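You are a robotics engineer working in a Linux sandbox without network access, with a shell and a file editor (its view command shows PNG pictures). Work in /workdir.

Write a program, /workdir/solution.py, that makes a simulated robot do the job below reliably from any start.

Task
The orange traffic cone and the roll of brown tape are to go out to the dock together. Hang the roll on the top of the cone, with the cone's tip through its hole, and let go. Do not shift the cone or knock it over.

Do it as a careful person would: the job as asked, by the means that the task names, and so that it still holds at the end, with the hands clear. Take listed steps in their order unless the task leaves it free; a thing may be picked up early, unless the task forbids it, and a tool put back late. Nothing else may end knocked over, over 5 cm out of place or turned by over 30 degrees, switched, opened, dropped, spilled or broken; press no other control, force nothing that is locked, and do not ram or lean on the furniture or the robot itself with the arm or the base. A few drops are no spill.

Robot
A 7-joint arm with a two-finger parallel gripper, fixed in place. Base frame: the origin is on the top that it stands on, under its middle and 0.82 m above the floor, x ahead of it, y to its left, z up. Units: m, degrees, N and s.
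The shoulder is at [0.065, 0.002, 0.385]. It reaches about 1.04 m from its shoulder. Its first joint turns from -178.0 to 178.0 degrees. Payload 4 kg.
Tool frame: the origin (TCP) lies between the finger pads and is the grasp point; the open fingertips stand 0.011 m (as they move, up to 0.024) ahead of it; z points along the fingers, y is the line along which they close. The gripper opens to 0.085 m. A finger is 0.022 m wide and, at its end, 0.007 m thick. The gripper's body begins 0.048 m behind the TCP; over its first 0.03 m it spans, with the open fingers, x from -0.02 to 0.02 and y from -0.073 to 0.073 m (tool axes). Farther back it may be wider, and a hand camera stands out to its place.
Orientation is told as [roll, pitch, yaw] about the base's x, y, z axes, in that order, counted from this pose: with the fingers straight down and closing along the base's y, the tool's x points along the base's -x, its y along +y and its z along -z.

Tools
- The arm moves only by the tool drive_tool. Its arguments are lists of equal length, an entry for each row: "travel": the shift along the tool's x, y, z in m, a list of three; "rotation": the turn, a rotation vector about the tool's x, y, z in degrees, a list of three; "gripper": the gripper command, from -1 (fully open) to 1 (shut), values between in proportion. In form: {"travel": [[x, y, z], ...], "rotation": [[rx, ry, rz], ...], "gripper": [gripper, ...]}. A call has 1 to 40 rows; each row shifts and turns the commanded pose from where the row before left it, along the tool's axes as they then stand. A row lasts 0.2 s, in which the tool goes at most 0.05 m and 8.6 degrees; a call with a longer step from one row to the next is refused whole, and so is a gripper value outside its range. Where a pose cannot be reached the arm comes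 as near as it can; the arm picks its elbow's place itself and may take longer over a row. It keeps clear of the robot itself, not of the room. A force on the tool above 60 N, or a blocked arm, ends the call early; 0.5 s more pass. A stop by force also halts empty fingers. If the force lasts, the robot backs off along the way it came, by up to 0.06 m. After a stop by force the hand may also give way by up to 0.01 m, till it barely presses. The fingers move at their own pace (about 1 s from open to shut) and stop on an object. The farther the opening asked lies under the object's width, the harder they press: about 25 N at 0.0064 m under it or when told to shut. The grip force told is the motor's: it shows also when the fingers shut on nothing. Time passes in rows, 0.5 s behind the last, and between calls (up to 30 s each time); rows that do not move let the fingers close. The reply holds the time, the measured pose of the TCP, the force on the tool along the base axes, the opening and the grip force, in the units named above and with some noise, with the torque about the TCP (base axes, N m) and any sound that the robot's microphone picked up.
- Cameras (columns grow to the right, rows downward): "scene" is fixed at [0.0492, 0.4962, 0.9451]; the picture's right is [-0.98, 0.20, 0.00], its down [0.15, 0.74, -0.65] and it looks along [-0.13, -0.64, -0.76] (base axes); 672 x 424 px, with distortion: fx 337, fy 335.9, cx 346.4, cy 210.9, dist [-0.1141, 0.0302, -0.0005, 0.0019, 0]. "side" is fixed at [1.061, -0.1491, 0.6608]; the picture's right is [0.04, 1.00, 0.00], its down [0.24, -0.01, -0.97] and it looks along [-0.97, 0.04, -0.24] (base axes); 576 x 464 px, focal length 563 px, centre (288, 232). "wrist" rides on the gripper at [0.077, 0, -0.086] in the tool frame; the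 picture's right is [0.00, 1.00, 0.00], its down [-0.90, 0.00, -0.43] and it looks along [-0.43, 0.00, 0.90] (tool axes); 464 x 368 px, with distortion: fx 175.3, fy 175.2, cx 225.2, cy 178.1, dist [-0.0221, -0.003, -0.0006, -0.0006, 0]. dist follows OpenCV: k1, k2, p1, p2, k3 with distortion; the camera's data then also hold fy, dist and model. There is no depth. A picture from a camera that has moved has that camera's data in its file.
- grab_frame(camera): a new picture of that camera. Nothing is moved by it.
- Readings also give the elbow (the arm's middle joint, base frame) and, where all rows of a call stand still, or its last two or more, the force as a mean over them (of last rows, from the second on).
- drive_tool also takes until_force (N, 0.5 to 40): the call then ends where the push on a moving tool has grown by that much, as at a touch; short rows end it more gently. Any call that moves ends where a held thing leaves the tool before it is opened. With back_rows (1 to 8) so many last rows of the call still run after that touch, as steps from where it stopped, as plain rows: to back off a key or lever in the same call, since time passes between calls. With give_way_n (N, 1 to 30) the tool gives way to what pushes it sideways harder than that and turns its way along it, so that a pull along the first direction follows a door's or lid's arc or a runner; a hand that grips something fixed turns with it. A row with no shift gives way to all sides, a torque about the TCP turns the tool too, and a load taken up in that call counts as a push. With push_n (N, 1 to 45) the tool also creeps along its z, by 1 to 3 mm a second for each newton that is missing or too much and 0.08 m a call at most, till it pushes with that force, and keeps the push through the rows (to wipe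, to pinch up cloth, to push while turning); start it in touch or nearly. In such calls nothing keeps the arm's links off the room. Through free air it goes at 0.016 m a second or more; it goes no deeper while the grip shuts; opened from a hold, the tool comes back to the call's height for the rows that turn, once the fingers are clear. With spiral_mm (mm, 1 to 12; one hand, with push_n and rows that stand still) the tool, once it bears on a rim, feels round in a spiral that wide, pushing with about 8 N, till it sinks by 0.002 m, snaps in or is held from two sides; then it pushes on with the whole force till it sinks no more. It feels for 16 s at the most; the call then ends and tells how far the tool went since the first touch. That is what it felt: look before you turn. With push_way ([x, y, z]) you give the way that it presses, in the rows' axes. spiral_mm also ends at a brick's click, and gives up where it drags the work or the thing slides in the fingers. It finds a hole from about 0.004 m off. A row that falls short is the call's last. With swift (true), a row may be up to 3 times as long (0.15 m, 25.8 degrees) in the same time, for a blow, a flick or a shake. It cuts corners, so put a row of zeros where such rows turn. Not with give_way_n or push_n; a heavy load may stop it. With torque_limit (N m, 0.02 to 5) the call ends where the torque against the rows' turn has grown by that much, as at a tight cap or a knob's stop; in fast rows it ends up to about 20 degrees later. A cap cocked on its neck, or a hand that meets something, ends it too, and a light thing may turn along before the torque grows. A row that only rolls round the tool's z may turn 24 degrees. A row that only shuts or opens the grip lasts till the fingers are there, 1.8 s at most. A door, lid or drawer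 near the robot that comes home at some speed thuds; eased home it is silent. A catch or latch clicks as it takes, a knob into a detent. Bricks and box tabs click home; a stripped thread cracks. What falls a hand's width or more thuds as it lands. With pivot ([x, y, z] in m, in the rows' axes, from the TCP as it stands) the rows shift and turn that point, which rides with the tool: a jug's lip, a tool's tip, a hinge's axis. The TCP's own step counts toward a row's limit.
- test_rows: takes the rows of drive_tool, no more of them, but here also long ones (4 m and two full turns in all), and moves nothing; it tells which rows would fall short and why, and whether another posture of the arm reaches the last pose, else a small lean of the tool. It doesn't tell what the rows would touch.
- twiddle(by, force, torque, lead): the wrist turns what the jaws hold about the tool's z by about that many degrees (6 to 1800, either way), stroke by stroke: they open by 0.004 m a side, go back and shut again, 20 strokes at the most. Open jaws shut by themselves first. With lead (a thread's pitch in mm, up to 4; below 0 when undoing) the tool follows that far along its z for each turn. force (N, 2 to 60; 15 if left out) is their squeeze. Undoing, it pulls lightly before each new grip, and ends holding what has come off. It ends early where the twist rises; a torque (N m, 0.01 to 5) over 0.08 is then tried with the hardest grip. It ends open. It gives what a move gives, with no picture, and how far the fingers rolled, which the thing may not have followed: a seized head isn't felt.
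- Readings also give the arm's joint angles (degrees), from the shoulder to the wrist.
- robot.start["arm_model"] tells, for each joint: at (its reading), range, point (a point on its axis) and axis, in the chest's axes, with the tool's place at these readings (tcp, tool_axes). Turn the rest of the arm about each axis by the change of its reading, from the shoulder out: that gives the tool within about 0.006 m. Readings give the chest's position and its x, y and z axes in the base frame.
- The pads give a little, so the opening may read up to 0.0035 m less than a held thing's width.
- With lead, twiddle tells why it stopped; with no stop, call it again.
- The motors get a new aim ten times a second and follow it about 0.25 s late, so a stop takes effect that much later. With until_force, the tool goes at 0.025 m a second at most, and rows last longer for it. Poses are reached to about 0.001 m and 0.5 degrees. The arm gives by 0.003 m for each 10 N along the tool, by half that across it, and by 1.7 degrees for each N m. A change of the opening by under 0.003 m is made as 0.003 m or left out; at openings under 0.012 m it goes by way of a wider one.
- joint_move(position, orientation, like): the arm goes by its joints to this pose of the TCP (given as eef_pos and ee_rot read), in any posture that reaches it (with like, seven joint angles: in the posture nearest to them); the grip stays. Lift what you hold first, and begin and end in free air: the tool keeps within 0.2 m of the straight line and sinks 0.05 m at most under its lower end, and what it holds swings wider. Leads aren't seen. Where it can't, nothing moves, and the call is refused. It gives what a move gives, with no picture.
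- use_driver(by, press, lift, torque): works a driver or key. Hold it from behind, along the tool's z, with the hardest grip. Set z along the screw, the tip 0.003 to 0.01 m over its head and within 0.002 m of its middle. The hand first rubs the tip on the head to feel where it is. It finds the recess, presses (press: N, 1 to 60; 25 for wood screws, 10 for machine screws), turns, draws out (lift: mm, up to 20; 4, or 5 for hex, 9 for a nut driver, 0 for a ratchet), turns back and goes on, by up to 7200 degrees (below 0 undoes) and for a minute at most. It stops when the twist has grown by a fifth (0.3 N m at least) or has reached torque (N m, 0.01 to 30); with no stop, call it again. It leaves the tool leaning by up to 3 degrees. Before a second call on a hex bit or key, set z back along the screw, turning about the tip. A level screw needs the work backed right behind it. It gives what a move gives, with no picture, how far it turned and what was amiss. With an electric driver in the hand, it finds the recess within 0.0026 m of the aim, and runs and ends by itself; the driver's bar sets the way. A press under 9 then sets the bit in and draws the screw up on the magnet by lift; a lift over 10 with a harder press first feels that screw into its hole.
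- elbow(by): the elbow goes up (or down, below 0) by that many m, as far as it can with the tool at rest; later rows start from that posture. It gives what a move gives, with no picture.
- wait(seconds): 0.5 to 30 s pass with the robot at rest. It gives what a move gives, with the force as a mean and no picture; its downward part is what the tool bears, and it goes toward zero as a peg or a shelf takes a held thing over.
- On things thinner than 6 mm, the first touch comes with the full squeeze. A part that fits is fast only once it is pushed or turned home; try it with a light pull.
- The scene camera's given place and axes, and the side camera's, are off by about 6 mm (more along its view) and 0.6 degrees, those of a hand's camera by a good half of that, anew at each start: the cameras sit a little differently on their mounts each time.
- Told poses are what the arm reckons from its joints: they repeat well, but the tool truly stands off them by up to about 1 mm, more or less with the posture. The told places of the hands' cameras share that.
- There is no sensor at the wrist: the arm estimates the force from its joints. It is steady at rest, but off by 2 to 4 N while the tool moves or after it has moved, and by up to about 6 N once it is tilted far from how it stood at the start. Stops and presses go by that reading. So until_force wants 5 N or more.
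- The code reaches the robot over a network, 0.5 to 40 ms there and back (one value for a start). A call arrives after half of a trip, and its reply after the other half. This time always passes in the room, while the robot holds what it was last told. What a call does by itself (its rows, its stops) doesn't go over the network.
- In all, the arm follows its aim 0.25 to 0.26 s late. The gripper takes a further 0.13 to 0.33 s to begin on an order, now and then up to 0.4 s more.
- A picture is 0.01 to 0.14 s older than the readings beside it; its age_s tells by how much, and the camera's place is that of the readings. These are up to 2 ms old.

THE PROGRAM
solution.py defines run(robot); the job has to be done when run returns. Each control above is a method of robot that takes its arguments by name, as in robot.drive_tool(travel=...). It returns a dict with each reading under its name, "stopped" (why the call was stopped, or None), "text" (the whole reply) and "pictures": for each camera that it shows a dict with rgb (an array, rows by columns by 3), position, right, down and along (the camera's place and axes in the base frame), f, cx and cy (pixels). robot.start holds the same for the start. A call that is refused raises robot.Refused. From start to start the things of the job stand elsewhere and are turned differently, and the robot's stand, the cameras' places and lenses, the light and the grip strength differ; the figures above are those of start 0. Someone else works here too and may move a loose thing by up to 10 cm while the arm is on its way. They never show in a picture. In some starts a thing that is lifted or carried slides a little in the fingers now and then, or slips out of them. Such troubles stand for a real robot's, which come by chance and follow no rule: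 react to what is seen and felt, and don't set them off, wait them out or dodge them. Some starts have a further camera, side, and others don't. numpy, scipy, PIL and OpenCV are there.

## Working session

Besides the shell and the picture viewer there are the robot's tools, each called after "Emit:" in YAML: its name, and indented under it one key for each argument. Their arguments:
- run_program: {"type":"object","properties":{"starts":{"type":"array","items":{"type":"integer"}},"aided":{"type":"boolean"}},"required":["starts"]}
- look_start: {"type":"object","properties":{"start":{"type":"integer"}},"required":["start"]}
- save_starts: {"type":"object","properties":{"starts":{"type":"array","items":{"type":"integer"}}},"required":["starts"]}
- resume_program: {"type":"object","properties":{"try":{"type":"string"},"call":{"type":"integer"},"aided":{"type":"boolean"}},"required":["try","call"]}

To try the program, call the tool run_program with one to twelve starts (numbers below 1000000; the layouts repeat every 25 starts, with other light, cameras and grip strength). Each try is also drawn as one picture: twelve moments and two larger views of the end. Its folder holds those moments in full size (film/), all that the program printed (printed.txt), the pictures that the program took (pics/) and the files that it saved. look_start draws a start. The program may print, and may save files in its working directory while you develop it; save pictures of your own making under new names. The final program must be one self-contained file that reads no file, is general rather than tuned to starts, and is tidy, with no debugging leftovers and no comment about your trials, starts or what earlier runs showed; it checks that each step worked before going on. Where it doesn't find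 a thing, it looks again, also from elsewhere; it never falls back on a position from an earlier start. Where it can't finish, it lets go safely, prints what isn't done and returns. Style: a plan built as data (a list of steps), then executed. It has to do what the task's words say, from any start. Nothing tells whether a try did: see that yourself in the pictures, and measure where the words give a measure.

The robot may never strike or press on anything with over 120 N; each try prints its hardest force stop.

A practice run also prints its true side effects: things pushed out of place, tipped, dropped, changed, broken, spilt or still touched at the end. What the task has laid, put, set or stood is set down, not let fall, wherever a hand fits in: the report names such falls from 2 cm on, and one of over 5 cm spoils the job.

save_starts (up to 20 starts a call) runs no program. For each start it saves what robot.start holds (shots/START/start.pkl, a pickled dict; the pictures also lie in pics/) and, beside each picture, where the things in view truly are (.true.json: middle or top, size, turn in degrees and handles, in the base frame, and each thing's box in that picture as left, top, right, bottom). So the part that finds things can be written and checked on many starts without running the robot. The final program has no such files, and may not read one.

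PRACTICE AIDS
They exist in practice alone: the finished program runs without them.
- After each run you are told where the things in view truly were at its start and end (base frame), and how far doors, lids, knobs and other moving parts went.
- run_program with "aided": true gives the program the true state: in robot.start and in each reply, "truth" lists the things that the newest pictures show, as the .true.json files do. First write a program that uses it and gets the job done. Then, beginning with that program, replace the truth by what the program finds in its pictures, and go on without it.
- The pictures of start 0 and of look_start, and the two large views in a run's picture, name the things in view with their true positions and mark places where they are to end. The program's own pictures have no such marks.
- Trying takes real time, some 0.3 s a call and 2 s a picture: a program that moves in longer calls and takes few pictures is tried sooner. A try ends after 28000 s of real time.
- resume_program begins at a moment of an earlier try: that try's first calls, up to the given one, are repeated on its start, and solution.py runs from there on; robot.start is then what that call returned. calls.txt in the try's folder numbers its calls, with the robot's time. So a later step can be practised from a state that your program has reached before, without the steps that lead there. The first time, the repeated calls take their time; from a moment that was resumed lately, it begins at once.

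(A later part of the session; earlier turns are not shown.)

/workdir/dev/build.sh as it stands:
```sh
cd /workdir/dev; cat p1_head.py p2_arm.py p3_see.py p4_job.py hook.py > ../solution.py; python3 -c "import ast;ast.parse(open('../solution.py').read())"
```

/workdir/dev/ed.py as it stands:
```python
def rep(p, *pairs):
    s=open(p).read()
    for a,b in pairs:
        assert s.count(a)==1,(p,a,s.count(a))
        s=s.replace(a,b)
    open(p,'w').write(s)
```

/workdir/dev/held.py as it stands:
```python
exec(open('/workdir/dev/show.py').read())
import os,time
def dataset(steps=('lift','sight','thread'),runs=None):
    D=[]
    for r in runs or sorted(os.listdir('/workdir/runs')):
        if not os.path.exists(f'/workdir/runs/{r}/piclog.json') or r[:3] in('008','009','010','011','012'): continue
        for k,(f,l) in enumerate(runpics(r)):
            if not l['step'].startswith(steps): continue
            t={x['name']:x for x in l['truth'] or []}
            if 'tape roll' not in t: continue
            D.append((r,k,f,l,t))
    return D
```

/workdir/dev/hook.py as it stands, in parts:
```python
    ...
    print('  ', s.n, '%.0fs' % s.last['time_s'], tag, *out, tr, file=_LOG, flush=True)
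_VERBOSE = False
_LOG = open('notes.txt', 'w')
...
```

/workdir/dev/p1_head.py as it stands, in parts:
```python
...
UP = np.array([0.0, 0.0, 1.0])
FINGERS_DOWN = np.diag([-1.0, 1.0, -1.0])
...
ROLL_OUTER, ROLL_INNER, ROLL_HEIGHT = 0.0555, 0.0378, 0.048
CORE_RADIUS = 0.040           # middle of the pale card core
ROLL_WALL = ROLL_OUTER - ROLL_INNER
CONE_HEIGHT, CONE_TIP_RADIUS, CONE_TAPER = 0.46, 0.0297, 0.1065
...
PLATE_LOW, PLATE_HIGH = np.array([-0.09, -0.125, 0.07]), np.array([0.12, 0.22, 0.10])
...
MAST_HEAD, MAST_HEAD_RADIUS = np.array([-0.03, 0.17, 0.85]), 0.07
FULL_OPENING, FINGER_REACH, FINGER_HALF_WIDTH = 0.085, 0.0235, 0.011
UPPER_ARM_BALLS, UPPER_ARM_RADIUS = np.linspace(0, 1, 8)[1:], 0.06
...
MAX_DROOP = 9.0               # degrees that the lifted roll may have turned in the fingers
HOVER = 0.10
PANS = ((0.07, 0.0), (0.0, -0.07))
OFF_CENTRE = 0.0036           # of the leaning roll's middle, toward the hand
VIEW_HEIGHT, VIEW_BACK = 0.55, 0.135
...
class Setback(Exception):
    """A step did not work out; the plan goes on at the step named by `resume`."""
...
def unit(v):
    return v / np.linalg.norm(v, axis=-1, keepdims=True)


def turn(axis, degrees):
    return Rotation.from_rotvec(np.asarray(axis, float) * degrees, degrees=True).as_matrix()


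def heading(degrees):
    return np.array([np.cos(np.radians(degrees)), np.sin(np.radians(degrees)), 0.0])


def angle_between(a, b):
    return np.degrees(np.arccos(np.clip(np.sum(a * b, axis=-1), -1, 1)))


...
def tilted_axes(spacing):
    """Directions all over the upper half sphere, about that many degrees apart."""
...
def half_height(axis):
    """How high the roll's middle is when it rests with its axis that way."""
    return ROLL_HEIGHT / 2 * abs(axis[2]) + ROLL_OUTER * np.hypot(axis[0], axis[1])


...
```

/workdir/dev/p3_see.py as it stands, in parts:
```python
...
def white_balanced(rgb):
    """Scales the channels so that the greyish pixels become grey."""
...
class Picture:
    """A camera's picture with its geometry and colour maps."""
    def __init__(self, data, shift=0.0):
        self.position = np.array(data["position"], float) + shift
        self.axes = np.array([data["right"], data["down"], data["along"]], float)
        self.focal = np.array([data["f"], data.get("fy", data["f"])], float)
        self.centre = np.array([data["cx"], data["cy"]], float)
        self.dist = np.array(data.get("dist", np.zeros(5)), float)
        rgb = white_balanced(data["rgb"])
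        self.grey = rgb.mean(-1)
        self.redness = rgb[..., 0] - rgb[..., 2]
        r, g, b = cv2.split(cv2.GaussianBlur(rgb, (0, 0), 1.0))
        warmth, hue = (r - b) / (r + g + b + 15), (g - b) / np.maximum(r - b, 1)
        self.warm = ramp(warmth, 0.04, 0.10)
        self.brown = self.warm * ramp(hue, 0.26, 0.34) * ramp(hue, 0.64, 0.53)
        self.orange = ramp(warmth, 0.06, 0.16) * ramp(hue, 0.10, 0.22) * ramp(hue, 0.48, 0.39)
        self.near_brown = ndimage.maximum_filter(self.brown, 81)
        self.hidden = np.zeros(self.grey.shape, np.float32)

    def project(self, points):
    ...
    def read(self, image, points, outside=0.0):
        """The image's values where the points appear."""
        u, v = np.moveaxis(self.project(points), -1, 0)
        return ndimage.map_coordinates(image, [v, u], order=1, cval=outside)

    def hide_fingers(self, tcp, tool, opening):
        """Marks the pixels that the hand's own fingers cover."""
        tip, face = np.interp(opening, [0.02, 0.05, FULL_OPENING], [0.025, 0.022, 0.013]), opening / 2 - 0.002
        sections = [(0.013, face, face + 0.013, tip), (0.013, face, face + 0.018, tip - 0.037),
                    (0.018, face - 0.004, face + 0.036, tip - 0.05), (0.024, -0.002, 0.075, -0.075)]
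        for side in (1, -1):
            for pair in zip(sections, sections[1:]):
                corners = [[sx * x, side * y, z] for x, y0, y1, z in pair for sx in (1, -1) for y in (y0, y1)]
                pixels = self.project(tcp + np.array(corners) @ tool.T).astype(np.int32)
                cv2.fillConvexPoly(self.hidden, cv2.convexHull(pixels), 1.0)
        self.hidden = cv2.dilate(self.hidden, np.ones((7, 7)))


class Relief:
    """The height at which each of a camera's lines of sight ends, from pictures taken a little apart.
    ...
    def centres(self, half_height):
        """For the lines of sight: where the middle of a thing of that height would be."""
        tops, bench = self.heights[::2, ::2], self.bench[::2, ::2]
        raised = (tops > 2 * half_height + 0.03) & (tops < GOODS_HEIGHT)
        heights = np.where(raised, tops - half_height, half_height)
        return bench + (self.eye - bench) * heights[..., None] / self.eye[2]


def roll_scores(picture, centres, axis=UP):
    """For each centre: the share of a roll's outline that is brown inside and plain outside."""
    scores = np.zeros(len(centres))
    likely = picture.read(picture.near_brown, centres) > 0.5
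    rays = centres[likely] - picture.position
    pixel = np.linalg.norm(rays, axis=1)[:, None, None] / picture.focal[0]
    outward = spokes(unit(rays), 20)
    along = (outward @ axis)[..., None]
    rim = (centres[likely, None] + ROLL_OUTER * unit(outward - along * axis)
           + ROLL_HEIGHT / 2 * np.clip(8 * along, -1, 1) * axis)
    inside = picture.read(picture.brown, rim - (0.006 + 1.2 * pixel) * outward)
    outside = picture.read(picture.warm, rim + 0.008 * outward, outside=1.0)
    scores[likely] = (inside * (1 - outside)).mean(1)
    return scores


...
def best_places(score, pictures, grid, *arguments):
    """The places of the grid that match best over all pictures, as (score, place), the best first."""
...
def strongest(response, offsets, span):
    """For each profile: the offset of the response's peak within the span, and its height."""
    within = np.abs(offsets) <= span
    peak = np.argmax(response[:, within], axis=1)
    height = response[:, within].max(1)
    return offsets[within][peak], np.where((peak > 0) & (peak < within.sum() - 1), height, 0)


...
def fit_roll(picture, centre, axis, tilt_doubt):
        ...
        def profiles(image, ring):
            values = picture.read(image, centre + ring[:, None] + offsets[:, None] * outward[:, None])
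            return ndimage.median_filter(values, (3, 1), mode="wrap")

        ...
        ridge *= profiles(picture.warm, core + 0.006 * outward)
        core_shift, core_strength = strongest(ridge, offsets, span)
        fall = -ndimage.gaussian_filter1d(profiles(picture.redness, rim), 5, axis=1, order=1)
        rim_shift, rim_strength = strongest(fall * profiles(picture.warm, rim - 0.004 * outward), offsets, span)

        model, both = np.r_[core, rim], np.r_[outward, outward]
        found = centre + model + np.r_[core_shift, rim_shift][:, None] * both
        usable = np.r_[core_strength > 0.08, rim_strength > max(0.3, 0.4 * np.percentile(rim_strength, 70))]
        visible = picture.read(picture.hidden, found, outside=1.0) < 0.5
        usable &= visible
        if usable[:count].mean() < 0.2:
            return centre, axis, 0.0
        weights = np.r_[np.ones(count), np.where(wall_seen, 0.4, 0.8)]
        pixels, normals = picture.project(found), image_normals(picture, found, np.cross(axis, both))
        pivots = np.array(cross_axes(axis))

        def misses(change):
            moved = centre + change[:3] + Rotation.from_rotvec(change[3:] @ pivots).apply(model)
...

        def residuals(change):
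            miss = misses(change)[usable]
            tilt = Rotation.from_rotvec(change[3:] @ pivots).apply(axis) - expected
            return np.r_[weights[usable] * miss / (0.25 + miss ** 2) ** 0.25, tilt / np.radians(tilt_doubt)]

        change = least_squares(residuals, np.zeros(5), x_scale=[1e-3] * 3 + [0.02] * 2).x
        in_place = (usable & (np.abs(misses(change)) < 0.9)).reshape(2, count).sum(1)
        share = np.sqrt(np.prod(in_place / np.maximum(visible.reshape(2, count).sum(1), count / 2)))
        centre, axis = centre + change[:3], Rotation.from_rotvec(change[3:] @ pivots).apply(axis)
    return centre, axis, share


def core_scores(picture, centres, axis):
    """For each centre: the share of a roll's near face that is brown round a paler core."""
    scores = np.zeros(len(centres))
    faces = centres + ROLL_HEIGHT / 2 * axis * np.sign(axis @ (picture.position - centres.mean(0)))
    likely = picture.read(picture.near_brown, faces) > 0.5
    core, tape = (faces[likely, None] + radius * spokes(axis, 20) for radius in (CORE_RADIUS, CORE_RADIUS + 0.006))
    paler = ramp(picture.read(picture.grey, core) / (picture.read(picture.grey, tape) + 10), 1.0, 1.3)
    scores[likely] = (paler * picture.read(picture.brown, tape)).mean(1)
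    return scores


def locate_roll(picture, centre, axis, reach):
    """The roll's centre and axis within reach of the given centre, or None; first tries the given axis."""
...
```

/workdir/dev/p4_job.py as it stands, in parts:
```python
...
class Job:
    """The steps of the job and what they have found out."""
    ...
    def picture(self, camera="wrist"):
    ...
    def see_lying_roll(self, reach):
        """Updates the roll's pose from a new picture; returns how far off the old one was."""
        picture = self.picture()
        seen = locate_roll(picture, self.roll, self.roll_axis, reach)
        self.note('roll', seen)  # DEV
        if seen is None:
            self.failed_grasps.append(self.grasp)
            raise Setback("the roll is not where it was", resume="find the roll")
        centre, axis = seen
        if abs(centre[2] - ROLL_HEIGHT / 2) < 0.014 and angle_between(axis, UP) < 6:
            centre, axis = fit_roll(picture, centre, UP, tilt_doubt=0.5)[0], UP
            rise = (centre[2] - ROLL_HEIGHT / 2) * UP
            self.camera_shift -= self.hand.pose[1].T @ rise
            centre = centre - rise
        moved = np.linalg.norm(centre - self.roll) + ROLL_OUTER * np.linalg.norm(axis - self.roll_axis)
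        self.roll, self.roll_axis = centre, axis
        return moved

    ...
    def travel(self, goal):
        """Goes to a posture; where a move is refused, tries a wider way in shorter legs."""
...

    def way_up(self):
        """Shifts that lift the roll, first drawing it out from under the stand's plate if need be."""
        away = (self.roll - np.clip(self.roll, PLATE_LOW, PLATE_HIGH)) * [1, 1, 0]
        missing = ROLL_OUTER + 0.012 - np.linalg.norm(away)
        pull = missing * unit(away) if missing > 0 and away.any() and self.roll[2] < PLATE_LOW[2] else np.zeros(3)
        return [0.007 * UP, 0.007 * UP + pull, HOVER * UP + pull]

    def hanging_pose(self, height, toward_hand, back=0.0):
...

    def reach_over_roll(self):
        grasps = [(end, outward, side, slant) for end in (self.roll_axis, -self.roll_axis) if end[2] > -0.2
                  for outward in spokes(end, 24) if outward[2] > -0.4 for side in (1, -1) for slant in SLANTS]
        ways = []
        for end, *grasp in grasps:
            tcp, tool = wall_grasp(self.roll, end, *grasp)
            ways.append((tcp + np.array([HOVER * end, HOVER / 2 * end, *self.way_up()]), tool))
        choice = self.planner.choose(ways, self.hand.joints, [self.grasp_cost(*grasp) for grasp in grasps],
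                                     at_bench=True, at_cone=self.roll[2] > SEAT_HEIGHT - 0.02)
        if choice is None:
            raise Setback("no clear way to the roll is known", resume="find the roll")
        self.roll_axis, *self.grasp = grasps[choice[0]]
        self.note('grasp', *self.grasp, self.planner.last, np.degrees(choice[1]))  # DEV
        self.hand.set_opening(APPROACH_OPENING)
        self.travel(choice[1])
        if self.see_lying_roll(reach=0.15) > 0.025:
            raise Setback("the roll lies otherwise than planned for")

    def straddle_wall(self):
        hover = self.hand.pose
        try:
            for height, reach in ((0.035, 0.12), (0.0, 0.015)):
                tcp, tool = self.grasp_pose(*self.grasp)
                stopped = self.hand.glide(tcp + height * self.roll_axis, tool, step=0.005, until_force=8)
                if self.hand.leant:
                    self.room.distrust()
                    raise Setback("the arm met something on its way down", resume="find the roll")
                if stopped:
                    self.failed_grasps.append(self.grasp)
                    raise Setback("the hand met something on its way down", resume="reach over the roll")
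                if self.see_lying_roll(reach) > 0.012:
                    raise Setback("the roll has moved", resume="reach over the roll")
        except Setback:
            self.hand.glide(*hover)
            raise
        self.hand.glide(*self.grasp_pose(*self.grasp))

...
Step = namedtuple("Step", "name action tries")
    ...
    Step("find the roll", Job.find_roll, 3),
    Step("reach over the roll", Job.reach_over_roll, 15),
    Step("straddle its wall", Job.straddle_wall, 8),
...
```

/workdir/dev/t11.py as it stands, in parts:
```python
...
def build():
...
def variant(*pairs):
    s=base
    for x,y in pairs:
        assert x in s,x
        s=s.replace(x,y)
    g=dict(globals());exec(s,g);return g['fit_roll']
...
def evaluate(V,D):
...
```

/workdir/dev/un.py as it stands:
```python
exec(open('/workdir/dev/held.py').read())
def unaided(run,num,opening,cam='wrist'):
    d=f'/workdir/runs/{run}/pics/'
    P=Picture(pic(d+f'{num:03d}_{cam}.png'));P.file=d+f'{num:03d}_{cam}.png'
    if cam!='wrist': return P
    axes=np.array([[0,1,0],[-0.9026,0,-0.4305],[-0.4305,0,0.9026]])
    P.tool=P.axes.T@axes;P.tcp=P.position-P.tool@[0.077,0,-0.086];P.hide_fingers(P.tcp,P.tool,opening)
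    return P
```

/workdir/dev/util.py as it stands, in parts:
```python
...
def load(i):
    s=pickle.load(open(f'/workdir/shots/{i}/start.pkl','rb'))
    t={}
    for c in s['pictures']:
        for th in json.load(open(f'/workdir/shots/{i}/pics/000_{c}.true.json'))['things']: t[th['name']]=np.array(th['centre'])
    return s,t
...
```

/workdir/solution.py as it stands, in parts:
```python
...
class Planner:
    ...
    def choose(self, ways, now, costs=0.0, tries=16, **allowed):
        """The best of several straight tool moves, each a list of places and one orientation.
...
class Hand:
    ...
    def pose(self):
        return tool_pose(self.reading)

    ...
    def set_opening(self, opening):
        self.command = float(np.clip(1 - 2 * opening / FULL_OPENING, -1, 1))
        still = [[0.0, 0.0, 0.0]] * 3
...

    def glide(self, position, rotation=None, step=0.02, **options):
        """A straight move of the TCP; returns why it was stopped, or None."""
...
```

```bash
cd /workdir/dev; cp p3_see.py old/p3_v24.py; cp p4_job.py old/p4_v24.py; cp p2_arm.py old/p2_v24.py; cp p1_head.py old/p1_v24.py; cat > t15.py <<'EOF'
__name__='x'
exec(open('/workdir/dev/t11.py').read());exec(open('/workdir/dev/un.py').read())
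_init=Picture.__init__
def init(s,data,shift=0.0):
    _init(s,data,shift);rgb=white_balanced(data['rgb']);s.ruddy=np.maximum(rgb[...,0]-1.25*rgb[...,1],0)
Picture.__init__=init
def STEP(wr,ws,th,R=0.0422):
    return [("        core_shift, core_strength = strongest(ridge, offsets, span)",
f"""        ruddy = ndimage.gaussian_filter1d(profiles(picture.ruddy, core + ({R} - CORE_RADIUS) * outward), 5, axis=1)
        onset = 20 * np.gradient(ruddy, axis=1) / (np.roll(ruddy, -15, 1) + 8) * profiles(picture.warm, core)
        core_shift, core_strength = strongest({wr} * np.maximum(ridge, 0) + {ws} * onset, offsets, span)"""),("core_strength > 0.08",f"core_strength > {th}")]
V={'A':variant(),'step':variant(*STEP(0,1,0.25)),'sum':variant(*STEP(1,0.4,0.12)),'sum.2':variant(*STEP(1,0.2,0.08))}
c=np.array([0.678,0.236,0.0555]);ax=-heading(1);rng=np.random.default_rng(0)
Ps=[unaided('025_start103',n,0.048) for n in (130,133,136,157,160,162,184,187,208,275,295,315,319,339,357,377,417,467,486,488)]
for n,fn in V.items():
    rng=np.random.default_rng(0);o=[]
    for P in Ps:
        f=fn(P,c+rng.normal(0,.002,3),unit(ax+rng.normal(0,.03,3)),4.0);f=fn(P,f[0],f[1],4.0);o.append((f[2],1e3*np.linalg.norm(f[0]-c),angle_between(f[1],ax)))
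    o=np.array(o);print(n);print(o[:,0].round(2));print(o[:,1].round(1));print(o[:,2].round(1))
evaluate(V,build())
EOF
time python3 t15.py
```

```text
A
[0.65 0.5  0.   0.52 0.56 0.   0.71 0.   0.   0.   0.   0.77 0.   0.   0.   0.   0.   0.   0.   0.  ]
[2.4 1.9 5.3 1.4 2.6 2.1 2.  3.2 4.5 2.8 4.3 1.2 2.3 4.  3.1 3.3 2.9 1.2 4.7 3.5]
[6.  1.1 1.  2.5 1.8 0.7 8.7 4.2 1.1 2.4 0.7 1.5 1.4 1.9 3.3 1.8 1.8 2.8 0.4 2.5]
step
[1.   0.99 0.97 0.98 1.   0.81 0.99 0.99 0.92 0.8  0.95 0.96 0.94 0.41 1.   0.97 1.   0.99 0.95 0.98]
[4.  2.4 2.5 2.8 3.  2.4 3.4 2.8 3.2 2.2 2.2 2.2 4.2 2.4 2.3 3.  2.6 2.9 7.4 7.8]
[ 4.8  0.7  0.7  1.6  0.9  0.9  5.7  0.5  2.   2.2  0.9  1.5  1.   0.6  0.7  1.   0.7  0.9 11.  10.8]
sum
[0.99 0.92 0.94 0.99 0.99 0.81 0.99 0.98 0.92 0.8  0.92 0.91 0.95 0.35 0.99 0.98 1.   0.99 0.96 0.98]
[3.7 2.3 2.5 2.5 3.1 2.4 2.4 2.8 2.9 2.2 2.1 1.  3.  2.2 2.1 2.6 2.5 2.4 8.1 8.1]
[ 5.9  1.   0.8  1.5  1.1  0.9  8.3  0.5  1.9  2.2  0.8  1.4  1.5  0.9  0.8  1.2  0.7  1.3  7.7 10.9]
sum.2
[0.98 0.9  0.97 0.98 0.99 0.81 0.98 0.98 0.87 0.8  0.91 0.9  0.94 0.   0.99 0.98 0.98 0.99 0.96 0.98]
[3.5 2.3 2.5 2.4 3.1 2.4 2.2 2.8 2.8 2.2 2.1 1.  2.8 4.  2.1 2.5 2.4 2.2 8.3 8.2]
[ 6.1  1.1  0.8  1.5  1.3  0.9  8.8  0.5  2.   2.3  0.9  1.4  1.8  1.9  0.9  1.3  0.6  1.5  6.9 10.9]
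A        held<20  n 107 err med 0.84 p90 1.71 p98 2.71 >3mm  2 | share p2 0.67 p10 0.73 med 0.82 | tilt p90 1.5
A        held>20  n 213 err med 0.68 p90 1.23 p98 1.91 >3mm  1 | share p2 0.71 p10 0.79 med 0.88 | tilt p90 1.9
A        lying    n 136 err med 1.08 p90 2.27 p98 2.91 >3mm  2 | share p2 0.59 p10 0.80 med 0.91 | tilt p90 2.5
step     held<20  n 107 err med 0.78 p90 1.72 p98 2.13 >3mm  2 | share p2 0.69 p10 0.79 med 0.91 | tilt p90 1.0
step     held>20  n 213 err med 0.80 p90 2.03 p98 8.60 >3mm 12 | share p2 0.42 p10 0.72 med 0.91 | tilt p90 2.0
step     lying    n 136 err med 0.82 p90 1.88 p98 2.85 >3mm  3 | share p2 0.64 p10 0.83 med 0.93 | tilt p90 2.7
sum      held<20  n 107 err med 0.76 p90 1.33 p98 1.88 >3mm  1 | share p2 0.80 p10 0.86 med 0.93 | tilt p90 1.0
sum      held>20  n 213 err med 0.71 p90 1.31 p98 2.41 >3mm  4 | share p2 0.64 p10 0.84 med 0.93 | tilt p90 1.3
sum      lying    n 136 err med 0.88 p90 2.01 p98 2.81 >3mm  2 | share p2 0.66 p10 0.87 med 0.95 | tilt p90 2.1
sum.2    held<20  n 107 err med 0.76 p90 1.54 p98 1.87 >3mm  1 | share p2 0.79 p10 0.86 med 0.92 | tilt p90 1.1
sum.2    held>20  n 213 err med 0.68 p90 1.22 p98 1.82 >3mm  1 | share p2 0.79 p10 0.84 med 0.92 | tilt p90 1.4
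sum.2    lying    n 136 err med 0.97 p90 1.98 p98 2.84 >3mm  2 | share p2 0.66 p10 0.89 med 0.96 | tilt p90 2.2
real	4m9.883s
user	4m9.113s
sys	0m0.767s
```

```bash
cd /workdir/dev; python3 - <<'EOF'
from ed import rep
rep('p3_see.py',
("        self.redness = rgb[..., 0] - rgb[..., 2]\n",
 "        self.redness = rgb[..., 0] - rgb[..., 2]\n        self.ruddiness = np.maximum(rgb[..., 0] - 1.25 * rgb[..., 1], 0)  # the tape has it, its card core has not\n"),
("        core_shift, core_strength = strongest(ridge, offsets, span)",
"""        ruddy = ndimage.gaussian_filter1d(profiles(picture.ruddiness, core + CORE_HALF_WALL * outward), 5, axis=1)
        onset = 4 * np.gradient(ruddy, axis=1) / (np.roll(ruddy, -15, 1) + 8) * profiles(picture.warm, core)
        core_shift, core_strength = strongest(np.maximum(ridge, 0) + onset, offsets, span)"""))
rep('p1_head.py',("CORE_RADIUS = 0.040           # middle of the pale card core\n","CORE_RADIUS, CORE_HALF_WALL = 0.040, 0.0022   # the pale card core\n"))
EOF
cat > t16.py <<'EOF'
exec(open('/workdir/dev/un.py').read())
ims=[]
for n,w,cam in ((43,.048,'wrist'),(46,.048,'wrist'),(31,.085,'wrist'),(56,.085,'wrist'),(52,0,'side'),(50,0,'scene')):
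    P=unaided('025_start100',n,w,cam);im=cv2.resize(cv2.imread(P.file),None,fx=3,fy=3,interpolation=cv2.INTER_CUBIC);im=np.clip(im*1.4,0,255).astype(np.uint8)
    for z,col in ((PLATE_LOW[2],(0,255,0)),(PLATE_HIGH[2],(0,255,255))):
        c=np.array([[PLATE_LOW[0],PLATE_LOW[1],z],[PLATE_HIGH[0],PLATE_LOW[1],z],[PLATE_HIGH[0],PLATE_HIGH[1],z],[PLATE_LOW[0],PLATE_HIGH[1],z]])
        for a,b in zip(c,np.roll(c,1,0)):
            for p in P.project(np.linspace(a,b,40)): cv2.circle(im,tuple(((p+.5)*3-.5).astype(int).tolist()),1,col,-1)
    cx,cy=(P.project(np.array([0.04,0.2,0.07]))*3).astype(int)
    ims.append(cv2.copyMakeBorder(im,300,300,300,300,0)[cy+50:cy+550,cx+20:cx+580])
cv2.imwrite('/tmp/s1.png',np.vstack([np.hstack(ims[:3]),np.hstack(ims[3:])]))
EOF
python3 t16.py
```

```text
(no output)
```

View /tmp/s1.png

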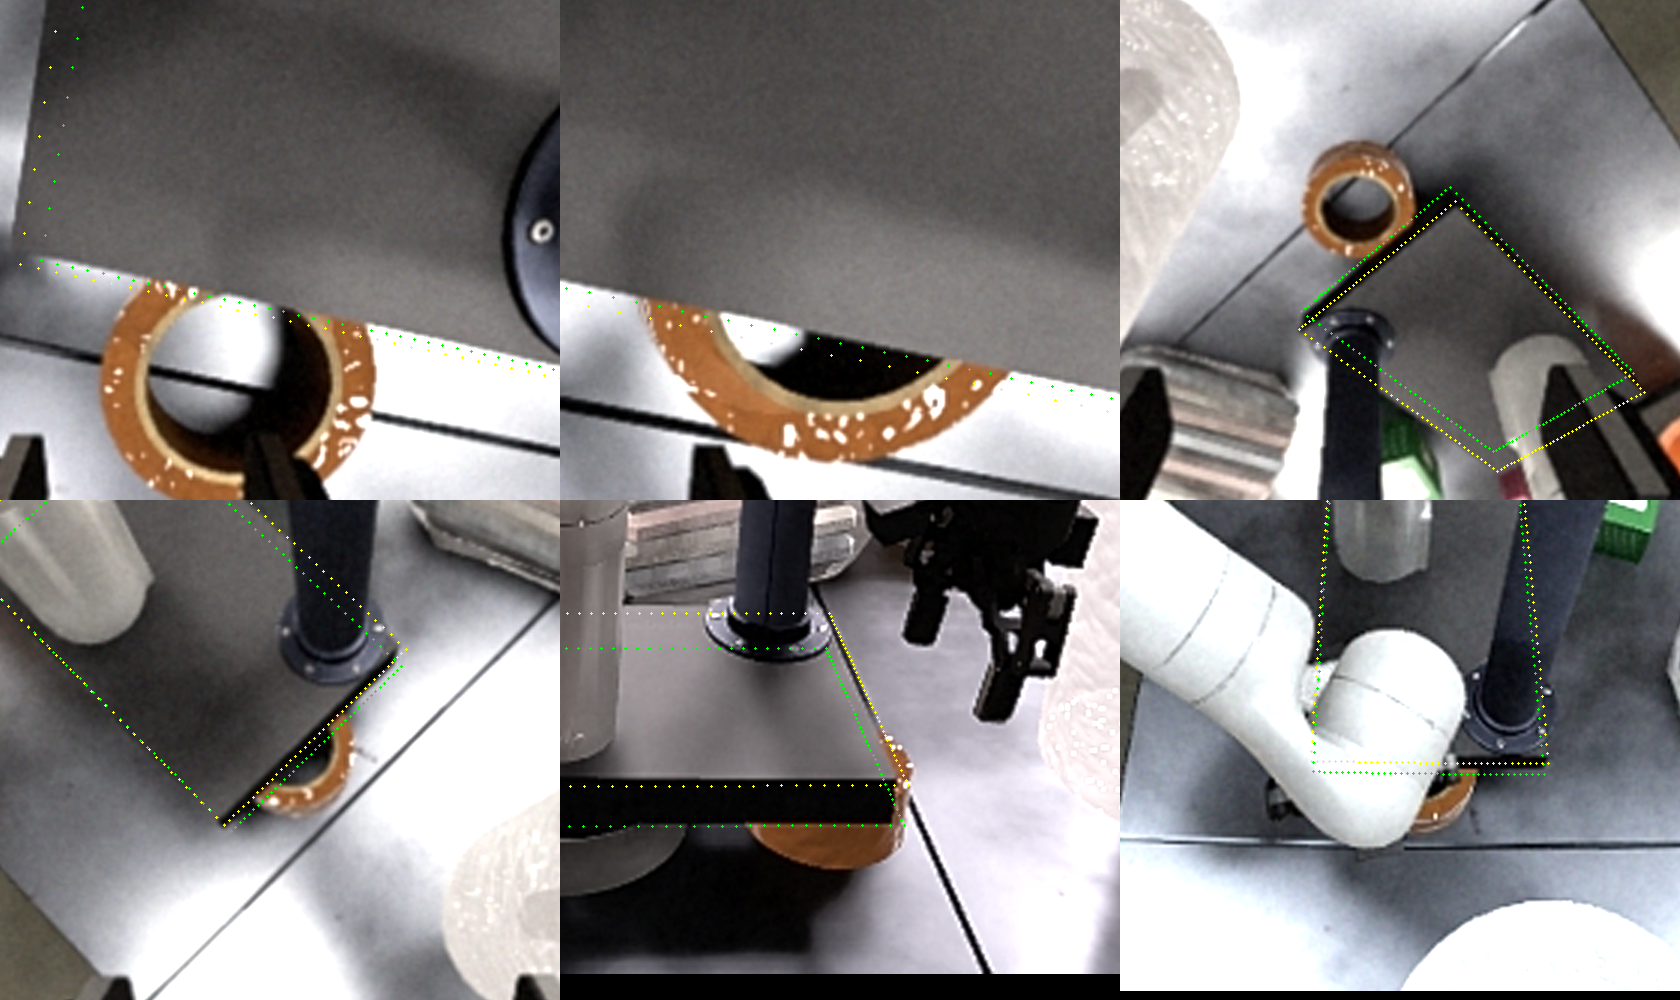

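```bash
cd /workdir/dev; python3 - <<'EOF'
from ed import rep
rep('p3_see.py',
("    def hide_fingers(self, tcp, tool, opening):",
'''    def behind_plate(self, points):
        """Which points the stand's plate covers."""
        levels = np.reshape([PLATE_LOW[2], PLATE_HIGH[2]], (2,) + (1,) * points.ndim)
        share = (levels - points[..., 2:]) / (self.position[2] - points[..., 2:] + 1e-9)
        crossing = (points + share * (self.position - points))[..., :2]
        return np.all((share > 0) & (share < 1) & (crossing > PLATE_LOW[:2]) & (crossing < PLATE_HIGH[:2]), -1).any(0)

    def mean_in_view(self, values, rings):
        """For each ring of points: the mean of its values, but for those behind the plate."""
        in_view = ~self.behind_plate(rings)
        return (values * in_view).sum(1) / np.maximum(in_view.sum(1), 0.4 * rings.shape[1])

    def hide_fingers(self, tcp, tool, opening):'''),
("    scores[likely] = (inside * (1 - outside)).mean(1)","    scores[likely] = picture.mean_in_view(inside * (1 - outside), rim)"),
("    scores[likely] = (paler * picture.read(picture.brown, tape)).mean(1)","    scores[likely] = picture.mean_in_view(paler * picture.read(picture.brown, tape), core)"),
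("        visible = picture.read(picture.hidden, found, outside=1.0) < 0.5\n","        visible = (picture.read(picture.hidden, found, outside=1.0) < 0.5) & ~picture.behind_plate(found)\n"),
("np.maximum(visible.reshape(2, count).sum(1), count / 2)","np.maximum(visible.reshape(2, count).sum(1), 0.4 * count)"))
EOF
cat > t17.py <<'EOF'
exec(open('/workdir/dev/un.py').read())
import re
for n in (43,46):
    P=unaided('025_start100',n,.048);print(n,locate_roll(P,np.array([0.036,0.255,0.024]),UP,0.12),locate_roll.last)
def trip(run):
    W=sorted(glob.glob(f'/workdir/runs/{run}/pics/*wrist.json'));p=[np.array(json.load(open(f))['position']) for f in W];n=[int(f.split('/')[-1][:3]) for f in W]
    return [n[i:i+3] for i in range(len(W)-2) if abs(np.linalg.norm(p[i+1]-p[i])-.07)<.004 and abs(np.linalg.norm(p[i+2]-p[i])-.07)<.004 and p[i][2]>.45]
if __name__=='__main__':
  for run,c,sel in (('025_start100',np.array([0.024,0.2,0.024]),slice(0,12)),('025_start103',np.array([0.678,0.236,0.056]),slice(0,22))):
    for t in trip(run)[sel]:
        Ps=[unaided(run,n,.085) for n in t];t0=time.time();R=Relief(Ps);t1=time.time()
        M=[(score, centre, axis) for axis in tilted_axes(25) for score, centre in best_places(roll_scores, Ps, R.centres(half_height(axis)), axis)[:1]]
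        up=[m for m in M if m[2][2]>0.99] or [(0,c*0,UP)];b=max(M,key=lambda m:m[0],default=up[0])
        print(t[0],Ps[0].position,'UP %.2f'%up[0][0],(1e3*(up[0][1]-c)).round(),'best %.2f'%b[0],(1e3*(b[1]-c)).round(),b[2].round(2),'%.1f %.1f'%(t1-t0,time.time()-t1),flush=True)
EOF
time python3 t17.py
```

```text
43 (array([0.039, 0.255, 0.026]), array([-0.009, -0.014,  1.   ])) (np.float64(0.9903379376602871), 1)
46 (array([0.026, 0.2  , 0.027]), array([-0.021,  0.03 ,  0.999])) (np.float64(0.6666666666666666), 50)
20 [0.12  0.336 0.6  ] UP 1.53 [11. 52.  0.] best 1.59 [ 7. 47. 19.] [-0.34 -0.17  0.92] 0.9 24.4
31 [0.212 0.427 0.52 ] UP 1.53 [ 5. 51.  0.] best 1.59 [26. 64. 36.] [0.41 0.83 0.38] 1.0 16.0
56 [0.114 0.336 0.519] UP 1.64 [ 5.  2. 39.] best 1.64 [ 5.  2. 39.] [0. 0. 1.] 0.9 17.9
65 [0.204 0.018 0.6  ] UP 0.76 [ 13. -15.  52.] best 1.27 [  0. -10.  36.] [-0.92  0.09  0.38] 0.9 20.3
78 [-0.321 -0.406  0.6  ] UP 0.66 [  88. -572.   68.] best 0.83 [ 162. -577.   32.] [0.71 0.03 0.71] 0.9 20.3
94 [0.   0.55 0.6 ] UP 0.61 [-600.  280.    0.] best 0.80 [-575.  292.   32.] [-0.19 -0.68  0.71] 0.9 22.2
103 [0.389 0.387 0.68 ] UP 1.52 [-6. -6.  0.] best 1.58 [13.  4. 32.] [ 0.59 -0.39  0.71] 0.8 20.9
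117 [-0.389  0.269  0.6  ] UP 1.65 [-23.   4.  35.] best 1.65 [-23.   4.  35.] [0. 0. 1.] 0.9 25.1
136 [0.078 0.297 0.52 ] UP 1.62 [ 0. -2.  0.] best 1.63 [ 2. -6. 19.] [-0.02 -0.38  0.92] 0.9 15.2
145 [0.141 0.196 0.6  ] UP 1.54 [ 1. -4. 35.] best 1.58 [ 1. -4. 32.] [-0.59  0.39  0.71] 0.9 22.8
160 [-0.496 -0.155  0.6  ] UP 0.69 [-852. -355.   68.] best 0.91 [-779.   19.   36.] [-0.02  0.92  0.38] 1.0 22.6
183 [-0.389  0.139  0.52 ] UP 0.56 [7. 8. 0.] best 0.80 [-663.  340.   31.] [-0.95 -0.31  0.  ] 1.0 17.5
10 [0.558 0.161 0.599] UP 1.52 [ -5. -75. -32.] best 1.52 [ -2. -75. -13.] [-0.34 -0.17  0.92] 0.9 15.5
51 [0.602 0.267 0.52 ] UP 1.56 [-76.  31. -32.] best 1.58 [-76.  31. -13.] [-0.34 -0.17  0.92] 1.0 12.2
79 [0.481 0.104 0.6  ] UP 1.61 [-20.  44. -32.] best 1.61 [-20.  44. -32.] [0. 0. 1.] 1.1 22.3
108 [0.583 0.215 0.6  ] UP 0.82 [ -3.   2. -32.] best 1.32 [5. 0. 4.] [0.91 0.13 0.38] 1.0 16.5
120 [0.682 0.237 0.519] UP 0.75 [  4.   1. -32.] best 1.12 [-3.  1. -1.] [-0.99  0.13  0.  ] 1.0 11.7
145 [0.424 0.237 0.6  ] UP 1.20 [-2.  1.  3.] best 1.59 [-0.  1. -1.] [-0.99  0.13  0.  ] 0.9 23.3
172 [0.5   0.061 0.6  ] UP 1.05 [ 3. -2.  3.] best 1.61 [ 4. -1. -1.] [-0.99  0.13  0.  ] 1.0 21.8
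197 [0.681 0.235 0.52 ] UP 0.73 [  3.  -1. -32.] best 1.11 [-11.  -1.   4.] [-0.92  0.09  0.38] 0.9 10.9
217 [ 0.665 -0.014  0.6  ] UP 0.83 [-650. -211.  -32.] best 1.00 [-630. -214.   -1.] [ 0.09 -1.    0.  ] 0.9 19.3
225 [0.601 0.296 0.6  ] UP 0.78 [-239.  559.  -32.] best 1.25 [9. 2. 4.] [0.91 0.13 0.38] 1.0 15.9
235 [0.402 0.521 0.519] UP 1.24 [ 22. -20. -32.] best 1.57 [ 3. -0.  0.] [0.55 0.44 0.71] 1.0 9.7
246 [0.279 0.236 0.6  ] UP 1.60 [ 16.  -0. -32.] best 1.63 [  9.  -0. -13.] [0.34 0.17 0.92] 1.0 19.8
264 [0.515 0.059 0.68 ] UP 0.79 [-337. -243.  114.] best 1.21 [-1. -1. -1.] [-0.99  0.13  0.  ] 1.0 22.9
283 [0.499 0.058 0.6  ] UP 0.90 [-6. -5.  3.] best 1.55 [ 2. -4. -1.] [-0.99  0.13  0.  ] 0.8 19.2
304 [0.28  0.233 0.52 ] UP 1.39 [10.  4.  7.] best 1.63 [-2.  4.  4.] [-0.77  0.51  0.38] 1.0 19.6
330 [0.391 0.522 0.52 ] UP 1.20 [ 18. -19. -32.] best 1.53 [-4.  4.  4.] [-0.45  0.81  0.38] 0.9 12.7
346 [0.672 0.24  0.52 ] UP 0.73 [-273. -240.  -32.] best 1.02 [ 1.  4. -1.] [-0.99  0.13  0.  ] 0.9 11.5
Still running in the background as job /tmp/bash_jobs.1000/3b0dacead425 (pid 7124).
```

```bash
kill -- -$(cat /tmp/bash_jobs.1000/3b0dacead425/pid); cd /workdir/dev; python3 - <<'EOF'
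from ed import rep
rep('p4_job.py',
('''    def way_up(self):
        """Shifts that lift the roll, first drawing it out from under the stand's plate if need be."""
        away = (self.roll - np.clip(self.roll, PLATE_LOW, PLATE_HIGH)) * [1, 1, 0]
        missing = ROLL_OUTER + 0.012 - np.linalg.norm(away)
        pull = missing * unit(away) if missing > 0 and away.any() and self.roll[2] < PLATE_LOW[2] else np.zeros(3)
        return [0.007 * UP, 0.007 * UP + pull, HOVER * UP + pull]
''','''    def way_out(self):
        """The level direction out from under the stand's plate, and how far the roll has to go to be clear of it."""
        beyond = np.r_[(self.roll - PLATE_HIGH)[:2], (PLATE_LOW - self.roll)[:2]]
        missing = max(ROLL_OUTER + 0.012 - beyond.max(), 0) if self.roll[2] < PLATE_HIGH[2] else 0
        return heading(90 * beyond.argmax()), missing

    def way_up(self):
        """Shifts that lift the roll, by way of the plate's edge if need be."""
        outward, missing = self.way_out()
        return [0.007 * UP, 0.007 * UP + missing * outward, HOVER * UP + missing * outward]

    def drag_way(self, tool):
        """Places of the TCP that set the shut fingertips on the roll's wall and draw it out: over, on, out, off."""
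        outward, missing = self.way_out()
        lowest_corner = tool @ (np.sign(-tool[2].round(2)) * [FINGER_HALF_WIDTH, FINGER_THICKNESS, FINGER_REACH])
        on = self.roll + (ROLL_OUTER - ROLL_WALL / 2) * outward + ROLL_HEIGHT / 2 * UP - lowest_corner
        out = on + (missing + 0.01) * outward
        return np.array([on - 0.05 * tool[:, 2], on - 0.012 * tool[:, 2], on, out, out + 0.05 * UP])
'''),
('''    def reach_over_roll(self):
''','''    def draw_roll_out(self):
        """Frees a roll that lies too far under the stand's plate to be gripped."""
        outward, missing = self.way_out()
        if missing < GRIPPABLE_UNDER_PLATE:
            return
        self.roll, self.roll_axis = np.r_[self.roll[:2], ROLL_HEIGHT / 2], UP
        tools = [turn(np.cross(UP, turn(UP, aside) @ outward), tilt) @ turn(UP, spin) @ FINGERS_DOWN
                 for tilt in (25, 40, 55) for aside in (-40, -20, 0, 20, 40) for spin in range(0, 360, 45)]
        camera_inside = [max(-tool[:, 0] @ outward, 0) for tool in tools]
        choice = self.planner.choose([(self.drag_way(tool), tool) for tool in tools], self.hand.joints,
                                     camera_inside, at_bench=True)
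        if choice is None:
            raise Setback("no clear way to the roll is known", resume="find the roll")
        tool = tools[choice[0]]
        self.note('grasp', tool[:, 2], tool[:, 0], self.planner.last, np.degrees(choice[1]))  # DEV
        self.hand.set_opening(0.0)
        self.travel(choice[1])
        if self.see_lying_roll(reach=0.12) > 0.012:
            raise Setback("the roll lies otherwise than planned for")
        _, over, on, out, off = self.drag_way(tool)
        self.hand.glide(over, tool, step=0.005, until_force=8)
        self.hand.glide(on - 0.006 * UP, step=0.002, until_force=8)
        self.note('open', self.hand.reading['ft_force'], self.hand.pose[0] - on, peek=True)  # DEV
        self.hand.glide(np.r_[out[:2], self.hand.pose[0][2]], step=0.005)
        self.note('open', self.hand.reading['ft_force'], self.hand.pose[0] - on, peek=True)  # DEV
        self.hand.glide(off)
        self.see_lying_roll(reach=0.15)
        if self.way_out()[1] >= GRIPPABLE_UNDER_PLATE:
            raise Setback("the roll did not come along")

    def reach_over_roll(self):
'''),
('''            raise Setback("the roll lies otherwise than planned for")

    def straddle_wall''','''            raise Setback("the roll lies otherwise than planned for", resume="free the roll")

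    def straddle_wall'''),
('raise Setback("the roll has moved", resume="reach over the roll")','raise Setback("the roll has moved", resume="free the roll")'),
('''    Step("reach over the roll", Job''','''    Step("free the roll", Job.draw_roll_out, 8),
    Step("reach over the roll", Job'''),
('''            self.failed_grasps.append(self.grasp)
            raise Setback("the roll is not where it was"''','''            self.failed_grasps += [self.grasp] if self.grasp else []
            raise Setback("the roll is not where it was"'''))
rep('p1_head.py',("FULL_OPENING, FINGER_REACH, FINGER_HALF_WIDTH = 0.085, 0.0235, 0.011","FULL_OPENING, FINGER_REACH, FINGER_HALF_WIDTH, FINGER_THICKNESS = 0.085, 0.0235, 0.011, 0.007"),
("HOVER = 0.10\n","HOVER = 0.10\nGRIPPABLE_UNDER_PLATE = 0.042  # from farther in, the roll is first drawn out\n"))
EOF
sh build.sh; sed -i 's/^_VERBOSE = False/_VERBOSE = True/' ../solution.py
```

```text
(no output)
```

Emit:
run_program:
  starts: [100]
  aided: true

```text
start 100: the program ran to its end; ended at 159 s after 110 calls; force stops 0; side effects: none; picture: runs/026_start100/film.png
truly, at the start (base frame, m): tape roll middle [0.036, 0.255, 0.024], turned 81.0 degrees; traffic cone middle [0.131, -0.396, 0.23], turned 1.0 degrees
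truly, at the end (base frame, m): tape roll middle [0.132, -0.394, 0.429], turned 175.0 degrees; traffic cone middle [0.131, -0.396, 0.23], turned 1.0 degrees
8/1 w 0.0252 [-0.0157  0.2829  0.1027] tilt 21 ERR [ 1.3 -0.1 -0.3] true tilt 20
lift the roll: the roll has slid in the fingers
   ! 56 drive_tool 83.7 [0.0199, 0.2879, 0.0761] 0.0227 stopped in row 18: the force on the tool changed by as much as was asked; the commanded pose now lies on the row's line, as far along as the tool got
   62 coarse roll 1.2839 [-0.021  0.287  0.024] 
   69 survey 1.5495 [-0.0242  0.287   0.024 ] [0. 0. 1.] true [-0.023  0.288  0.024] 0
   69 grasp [ 0.9982 -0.0594 -0.    ] -1 12 [ 0.0206 21.7918  4.4808] [ 50.0306  64.9589 -78.7488 121.8866  60.7912  70.7211 104.9115] 
   74 roll share 0.94/1 w 0.048 [-0.0205  0.2873  0.0242] tilt 1 ERR [ 2.5 -0.7  0.2] true tilt 0
   76 roll share 0.93/1 w 0.048 [-0.0206  0.2874  0.0235] tilt 0 ERR [ 2.4 -0.6 -0.5] true tilt 0
   78 roll share 0.90/1 w 0.048 [-0.021   0.2872  0.0241] tilt 0 ERR [ 2.  -0.8  0.1] true tilt 0
   ! 79 drive_tool 115.2 [0.025, 0.2877, 0.0543] 0.048 the forearm leant on something, up to 11 N
   83 roll share 0.90/1 w 0.0212 [-0.0193  0.2857  0.1249] tilt 0 ERR [ 1.7 -0.3 -0.1] true tilt 0
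   83 place [0.1736 0.9848 0.    ] [ 0.0606 15.808   0.5102] [ 11.7466 -19.2446  68.6731  79.8708  13.6166  93.4041  45.5192] 
   93 roll share 0.94/1 w 0.0212 [ 0.1345 -0.393   0.5433] tilt 13 ERR [-0.5  1.   0.3] true tilt 13
   93 cone [ 0.1303 -0.394   0.    ] [ 0.1303 -0.394   0.    ] [ 0.1307 -0.3942  0.    ] 25 [-0.0178  0.0262] ERR [-0.3  1.8]
   95 roll share 0.97/1 w 0.0212 [-0.0011 -0.3634  0.5485] tilt 5 ERR [-0.1  1.6  0.5] true tilt 6
   95 cone [ 0.1303 -0.394   0.    ] [ 0.1303 -0.394   0.    ] [ 0.1308 -0.3945  0.    ] 71 [-0.251   0.2176] ERR [-0.2  1.5]
   97 lowered 0.502 [-0.      0.0002 -0.0004] [0.7 0.9 0.4] None 
   98 roll share 0.98/1 w 0.0212 [ 0.1315 -0.3911  0.5015] tilt 7 ERR [ 0.5  0.9 -0.5] true tilt 7
   98 cone [ 0.132  -0.3937  0.    ] 28 [0.0334 0.1771] ERR [1.  2.3]
   100 lowered 0.47 [-0.0005  0.001  -0.    ] [-1.7 -0.6  2.6] None 
   101 roll share 0.99/1 w 0.0212 [ 0.132  -0.389   0.4699] tilt 6 ERR [-0.   1.  -0.1] true tilt 6
   101 cone [ 0.1323 -0.394   0.    ] 36 [-0.1136  0.105 ] ERR [1.3 2. ]
   104 lowered 0.4368 [ 0.0003 -0.0009 -0.0002] [-2.1 -1.7  3.7] None roll-cone [2. 3.] z 0.437 tilt 7 cone [ 0.131 -0.396] 0
   106 open [0.1 0.1 4.5] 0.0252 roll-cone [1. 3.] z 0.429 tilt 6 cone [ 0.131 -0.396] 0
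   109 roll share 0.99/1 w 0.0252 [ 0.1322 -0.3916  0.4293] tilt 5 ERR [0.2 2.4 0.3] true tilt 6
Done: the roll hangs on the cone.
```

```bash
cd /workdir/runs/026_start100; cat printed.txt | cut -c1-260 | head -50; ls pics | grep wrist.png | tr '\n' ' '
```

```text
   3 coarse cone 1.0295 [ 0.112 -0.399  0.   ] 
   4 cone [ 0.112 -0.399  0.   ] [ 0.128 -0.399  0.   ] [ 0.112 -0.399  0.   ] 0 [0 0] ERR [-19.  -3.]
   8 cone [ 0.112 -0.399  0.   ] [ 0.132 -0.395  0.   ] [ 0.1303 -0.394   0.    ] 85 [-0.241   0.2498] ERR [-0.7  2. ]
   11 coarse roll 1.256 [0.035 0.252 0.024] 
   21 survey 1.5122 [0.0353 0.2517 0.024 ] [0. 0. 1.] true [0.036 0.255 0.024] 0
reach over the roll: no clear way to the roll is known
   24 coarse roll 1.599 [0.035 0.252 0.024] 
   31 survey 1.546 [0.0292 0.252  0.024 ] [0. 0. 1.] true [0.036 0.255 0.024] 0
   31 grasp [ 0.9796  0.2009 -0.    ] -1 12 [ 0.0217 16.8458  4.6256] [ 45.4651  55.1095 -69.8833 126.6816  57.8977  62.3864 128.3117] 
   37 roll share 0.97/1 w 0.0484 [0.0387 0.2547 0.0263] tilt 1 ERR [ 2.7 -0.3  2.3] true tilt 0
   39 roll share 0.79/1 w 0.0484 [-0.0273  0.2573  0.0226] tilt 0 ERR [ 1.7  0.3 -1.4] true tilt 0
straddle its wall: the roll has moved
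   40 grasp [ 0.9982 -0.0594 -0.    ] -1 12 [ 0.0185 16.0216  5.4184] [ 56.4891  46.7487 -59.0627 127.3875  47.7648  49.0251 117.2904] 
   43 roll share 0.95/1 w 0.0484 [-0.0259  0.2557  0.0252] tilt 1 ERR [ 3.1 -1.3  1.2] true tilt 0
   45 roll share 0.95/1 w 0.0484 [-0.0271  0.2565  0.0241] tilt 1 ERR [ 1.9 -0.5  0.1] true tilt 0
   47 roll share 0.81/1 w 0.0484 [-0.0273  0.2569  0.0242] tilt 2 ERR [ 1.7 -0.1  0.2] true tilt 0
   53 roll share 0.98/1 w 0.0252 [-0.0157  0.2829  0.1027] tilt 21 ERR [ 1.3 -0.1 -0.3] true tilt 20
lift the roll: the roll has slid in the fingers
   ! 56 drive_tool 83.7 [0.0199, 0.2879, 0.0761] 0.0227 stopped in row 18: the force on the tool changed by as much as was asked; the commanded pose now lies on the row's line, as far along as the tool got
   62 coarse roll 1.2839 [-0.021  0.287  0.024] 
   69 survey 1.5495 [-0.0242  0.287   0.024 ] [0. 0. 1.] true [-0.023  0.288  0.024] 0
   69 grasp [ 0.9982 -0.0594 -0.    ] -1 12 [ 0.0206 21.7918  4.4808] [ 50.0306  64.9589 -78.7488 121.8866  60.7912  70.7211 104.9115] 
   74 roll share 0.94/1 w 0.048 [-0.0205  0.2873  0.0242] tilt 1 ERR [ 2.5 -0.7  0.2] true tilt 0
   76 roll share 0.93/1 w 0.048 [-0.0206  0.2874  0.0235] tilt 0 ERR [ 2.4 -0.6 -0.5] true tilt 0
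   78 roll share 0.90/1 w 0.048 [-0.021   0.2872  0.0241] tilt 0 ERR [ 2.  -0.8  0.1] true tilt 0
   ! 79 drive_tool 115.2 [0.025, 0.2877, 0.0543] 0.048 the forearm leant on something, up to 11 N
   83 roll share 0.90/1 w 0.0212 [-0.0193  0.2857  0.1249] tilt 0 ERR [ 1.7 -0.3 -0.1] true tilt 0
   83 place [0.1736 0.9848 0.    ] [ 0.0606 15.808   0.5102] [ 11.7466 -19.2446  68.6731  79.8708  13.6166  93.4041  45.5192] 
   93 roll share 0.94/1 w 0.0212 [ 0.1345 -0.393   0.5433] tilt 13 ERR [-0.5  1.   0.3] true tilt 13
   93 cone [ 0.1303 -0.394   0.    ] [ 0.1303 -0.394   0.    ] [ 0.1307 -0.3942  0.    ] 25 [-0.0178  0.0262] ERR [-0.3  1.8]
   95 roll share 0.97/1 w 0.0212 [-0.0011 -0.3634  0.5485] tilt 5 ERR [-0.1  1.6  0.5] true tilt 6
   95 cone [ 0.1303 -0.394   0.    ] [ 0.1303 -0.394   0.    ] [ 0.1308 -0.3945  0.    ] 71 [-0.251   0.2176] ERR [-0.2  1.5]
   97 lowered 0.502 [-0.      0.0002 -0.0004] [0.7 0.9 0.4] None 
   98 roll share 0.98/1 w 0.0212 [ 0.1315 -0.3911  0.5015] tilt 7 ERR [ 0.5  0.9 -0.5] true tilt 7
   98 cone [ 0.132  -0.3937  0.    ] 28 [0.0334 0.1771] ERR [1.  2.3]
   100 lowered 0.47 [-0.0005  0.001  -0.    ] [-1.7 -0.6  2.6] None 
   101 roll share 0.99/1 w 0.0212 [ 0.132  -0.389   0.4699] tilt 6 ERR [-0.   1.  -0.1] true tilt 6
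   101 cone [ 0.1323 -0.394   0.    ] 36 [-0.1136  0.105 ] ERR [1.3 2. ]
   104 lowered 0.4368 [ 0.0003 -0.0009 -0.0002] [-2.1 -1.7  3.7] None roll-cone [2. 3.] z 0.437 tilt 7 cone [ 0.131 -0.396] 0
   106 open [0.1 0.1 4.5] 0.0252 roll-cone [1. 3.] z 0.429 tilt 6 cone [ 0.131 -0.396] 0
   109 roll share 0.99/1 w 0.0252 [ 0.1322 -0.3916  0.4293] tilt 5 ERR [0.2 2.4 0.3] true tilt 6
Done: the roll hangs on the cone.
000_wrist.png 002_wrist.png 004_wrist.png 009_wrist.png 011_wrist.png 020_wrist.png 022_wrist.png 024_wrist.png 026_wrist.png 031_wrist.png 033_wrist.png 035_wrist.png 043_wrist.png 046_wrist.png 051_wrist.png 053_wrist.png 056_wrist.png 063_wrist.png 072_wrist.png 077_wrist.png 079_wrist.png 081_wrist.png 088_wrist.png 090_wrist.png 093_wrist.png 098_wrist.png 110_wrist.png 113_wrist.png 116_wrist.png 120_wrist.png 123_wrist.png 125_wrist.png 129_wrist.png 
```

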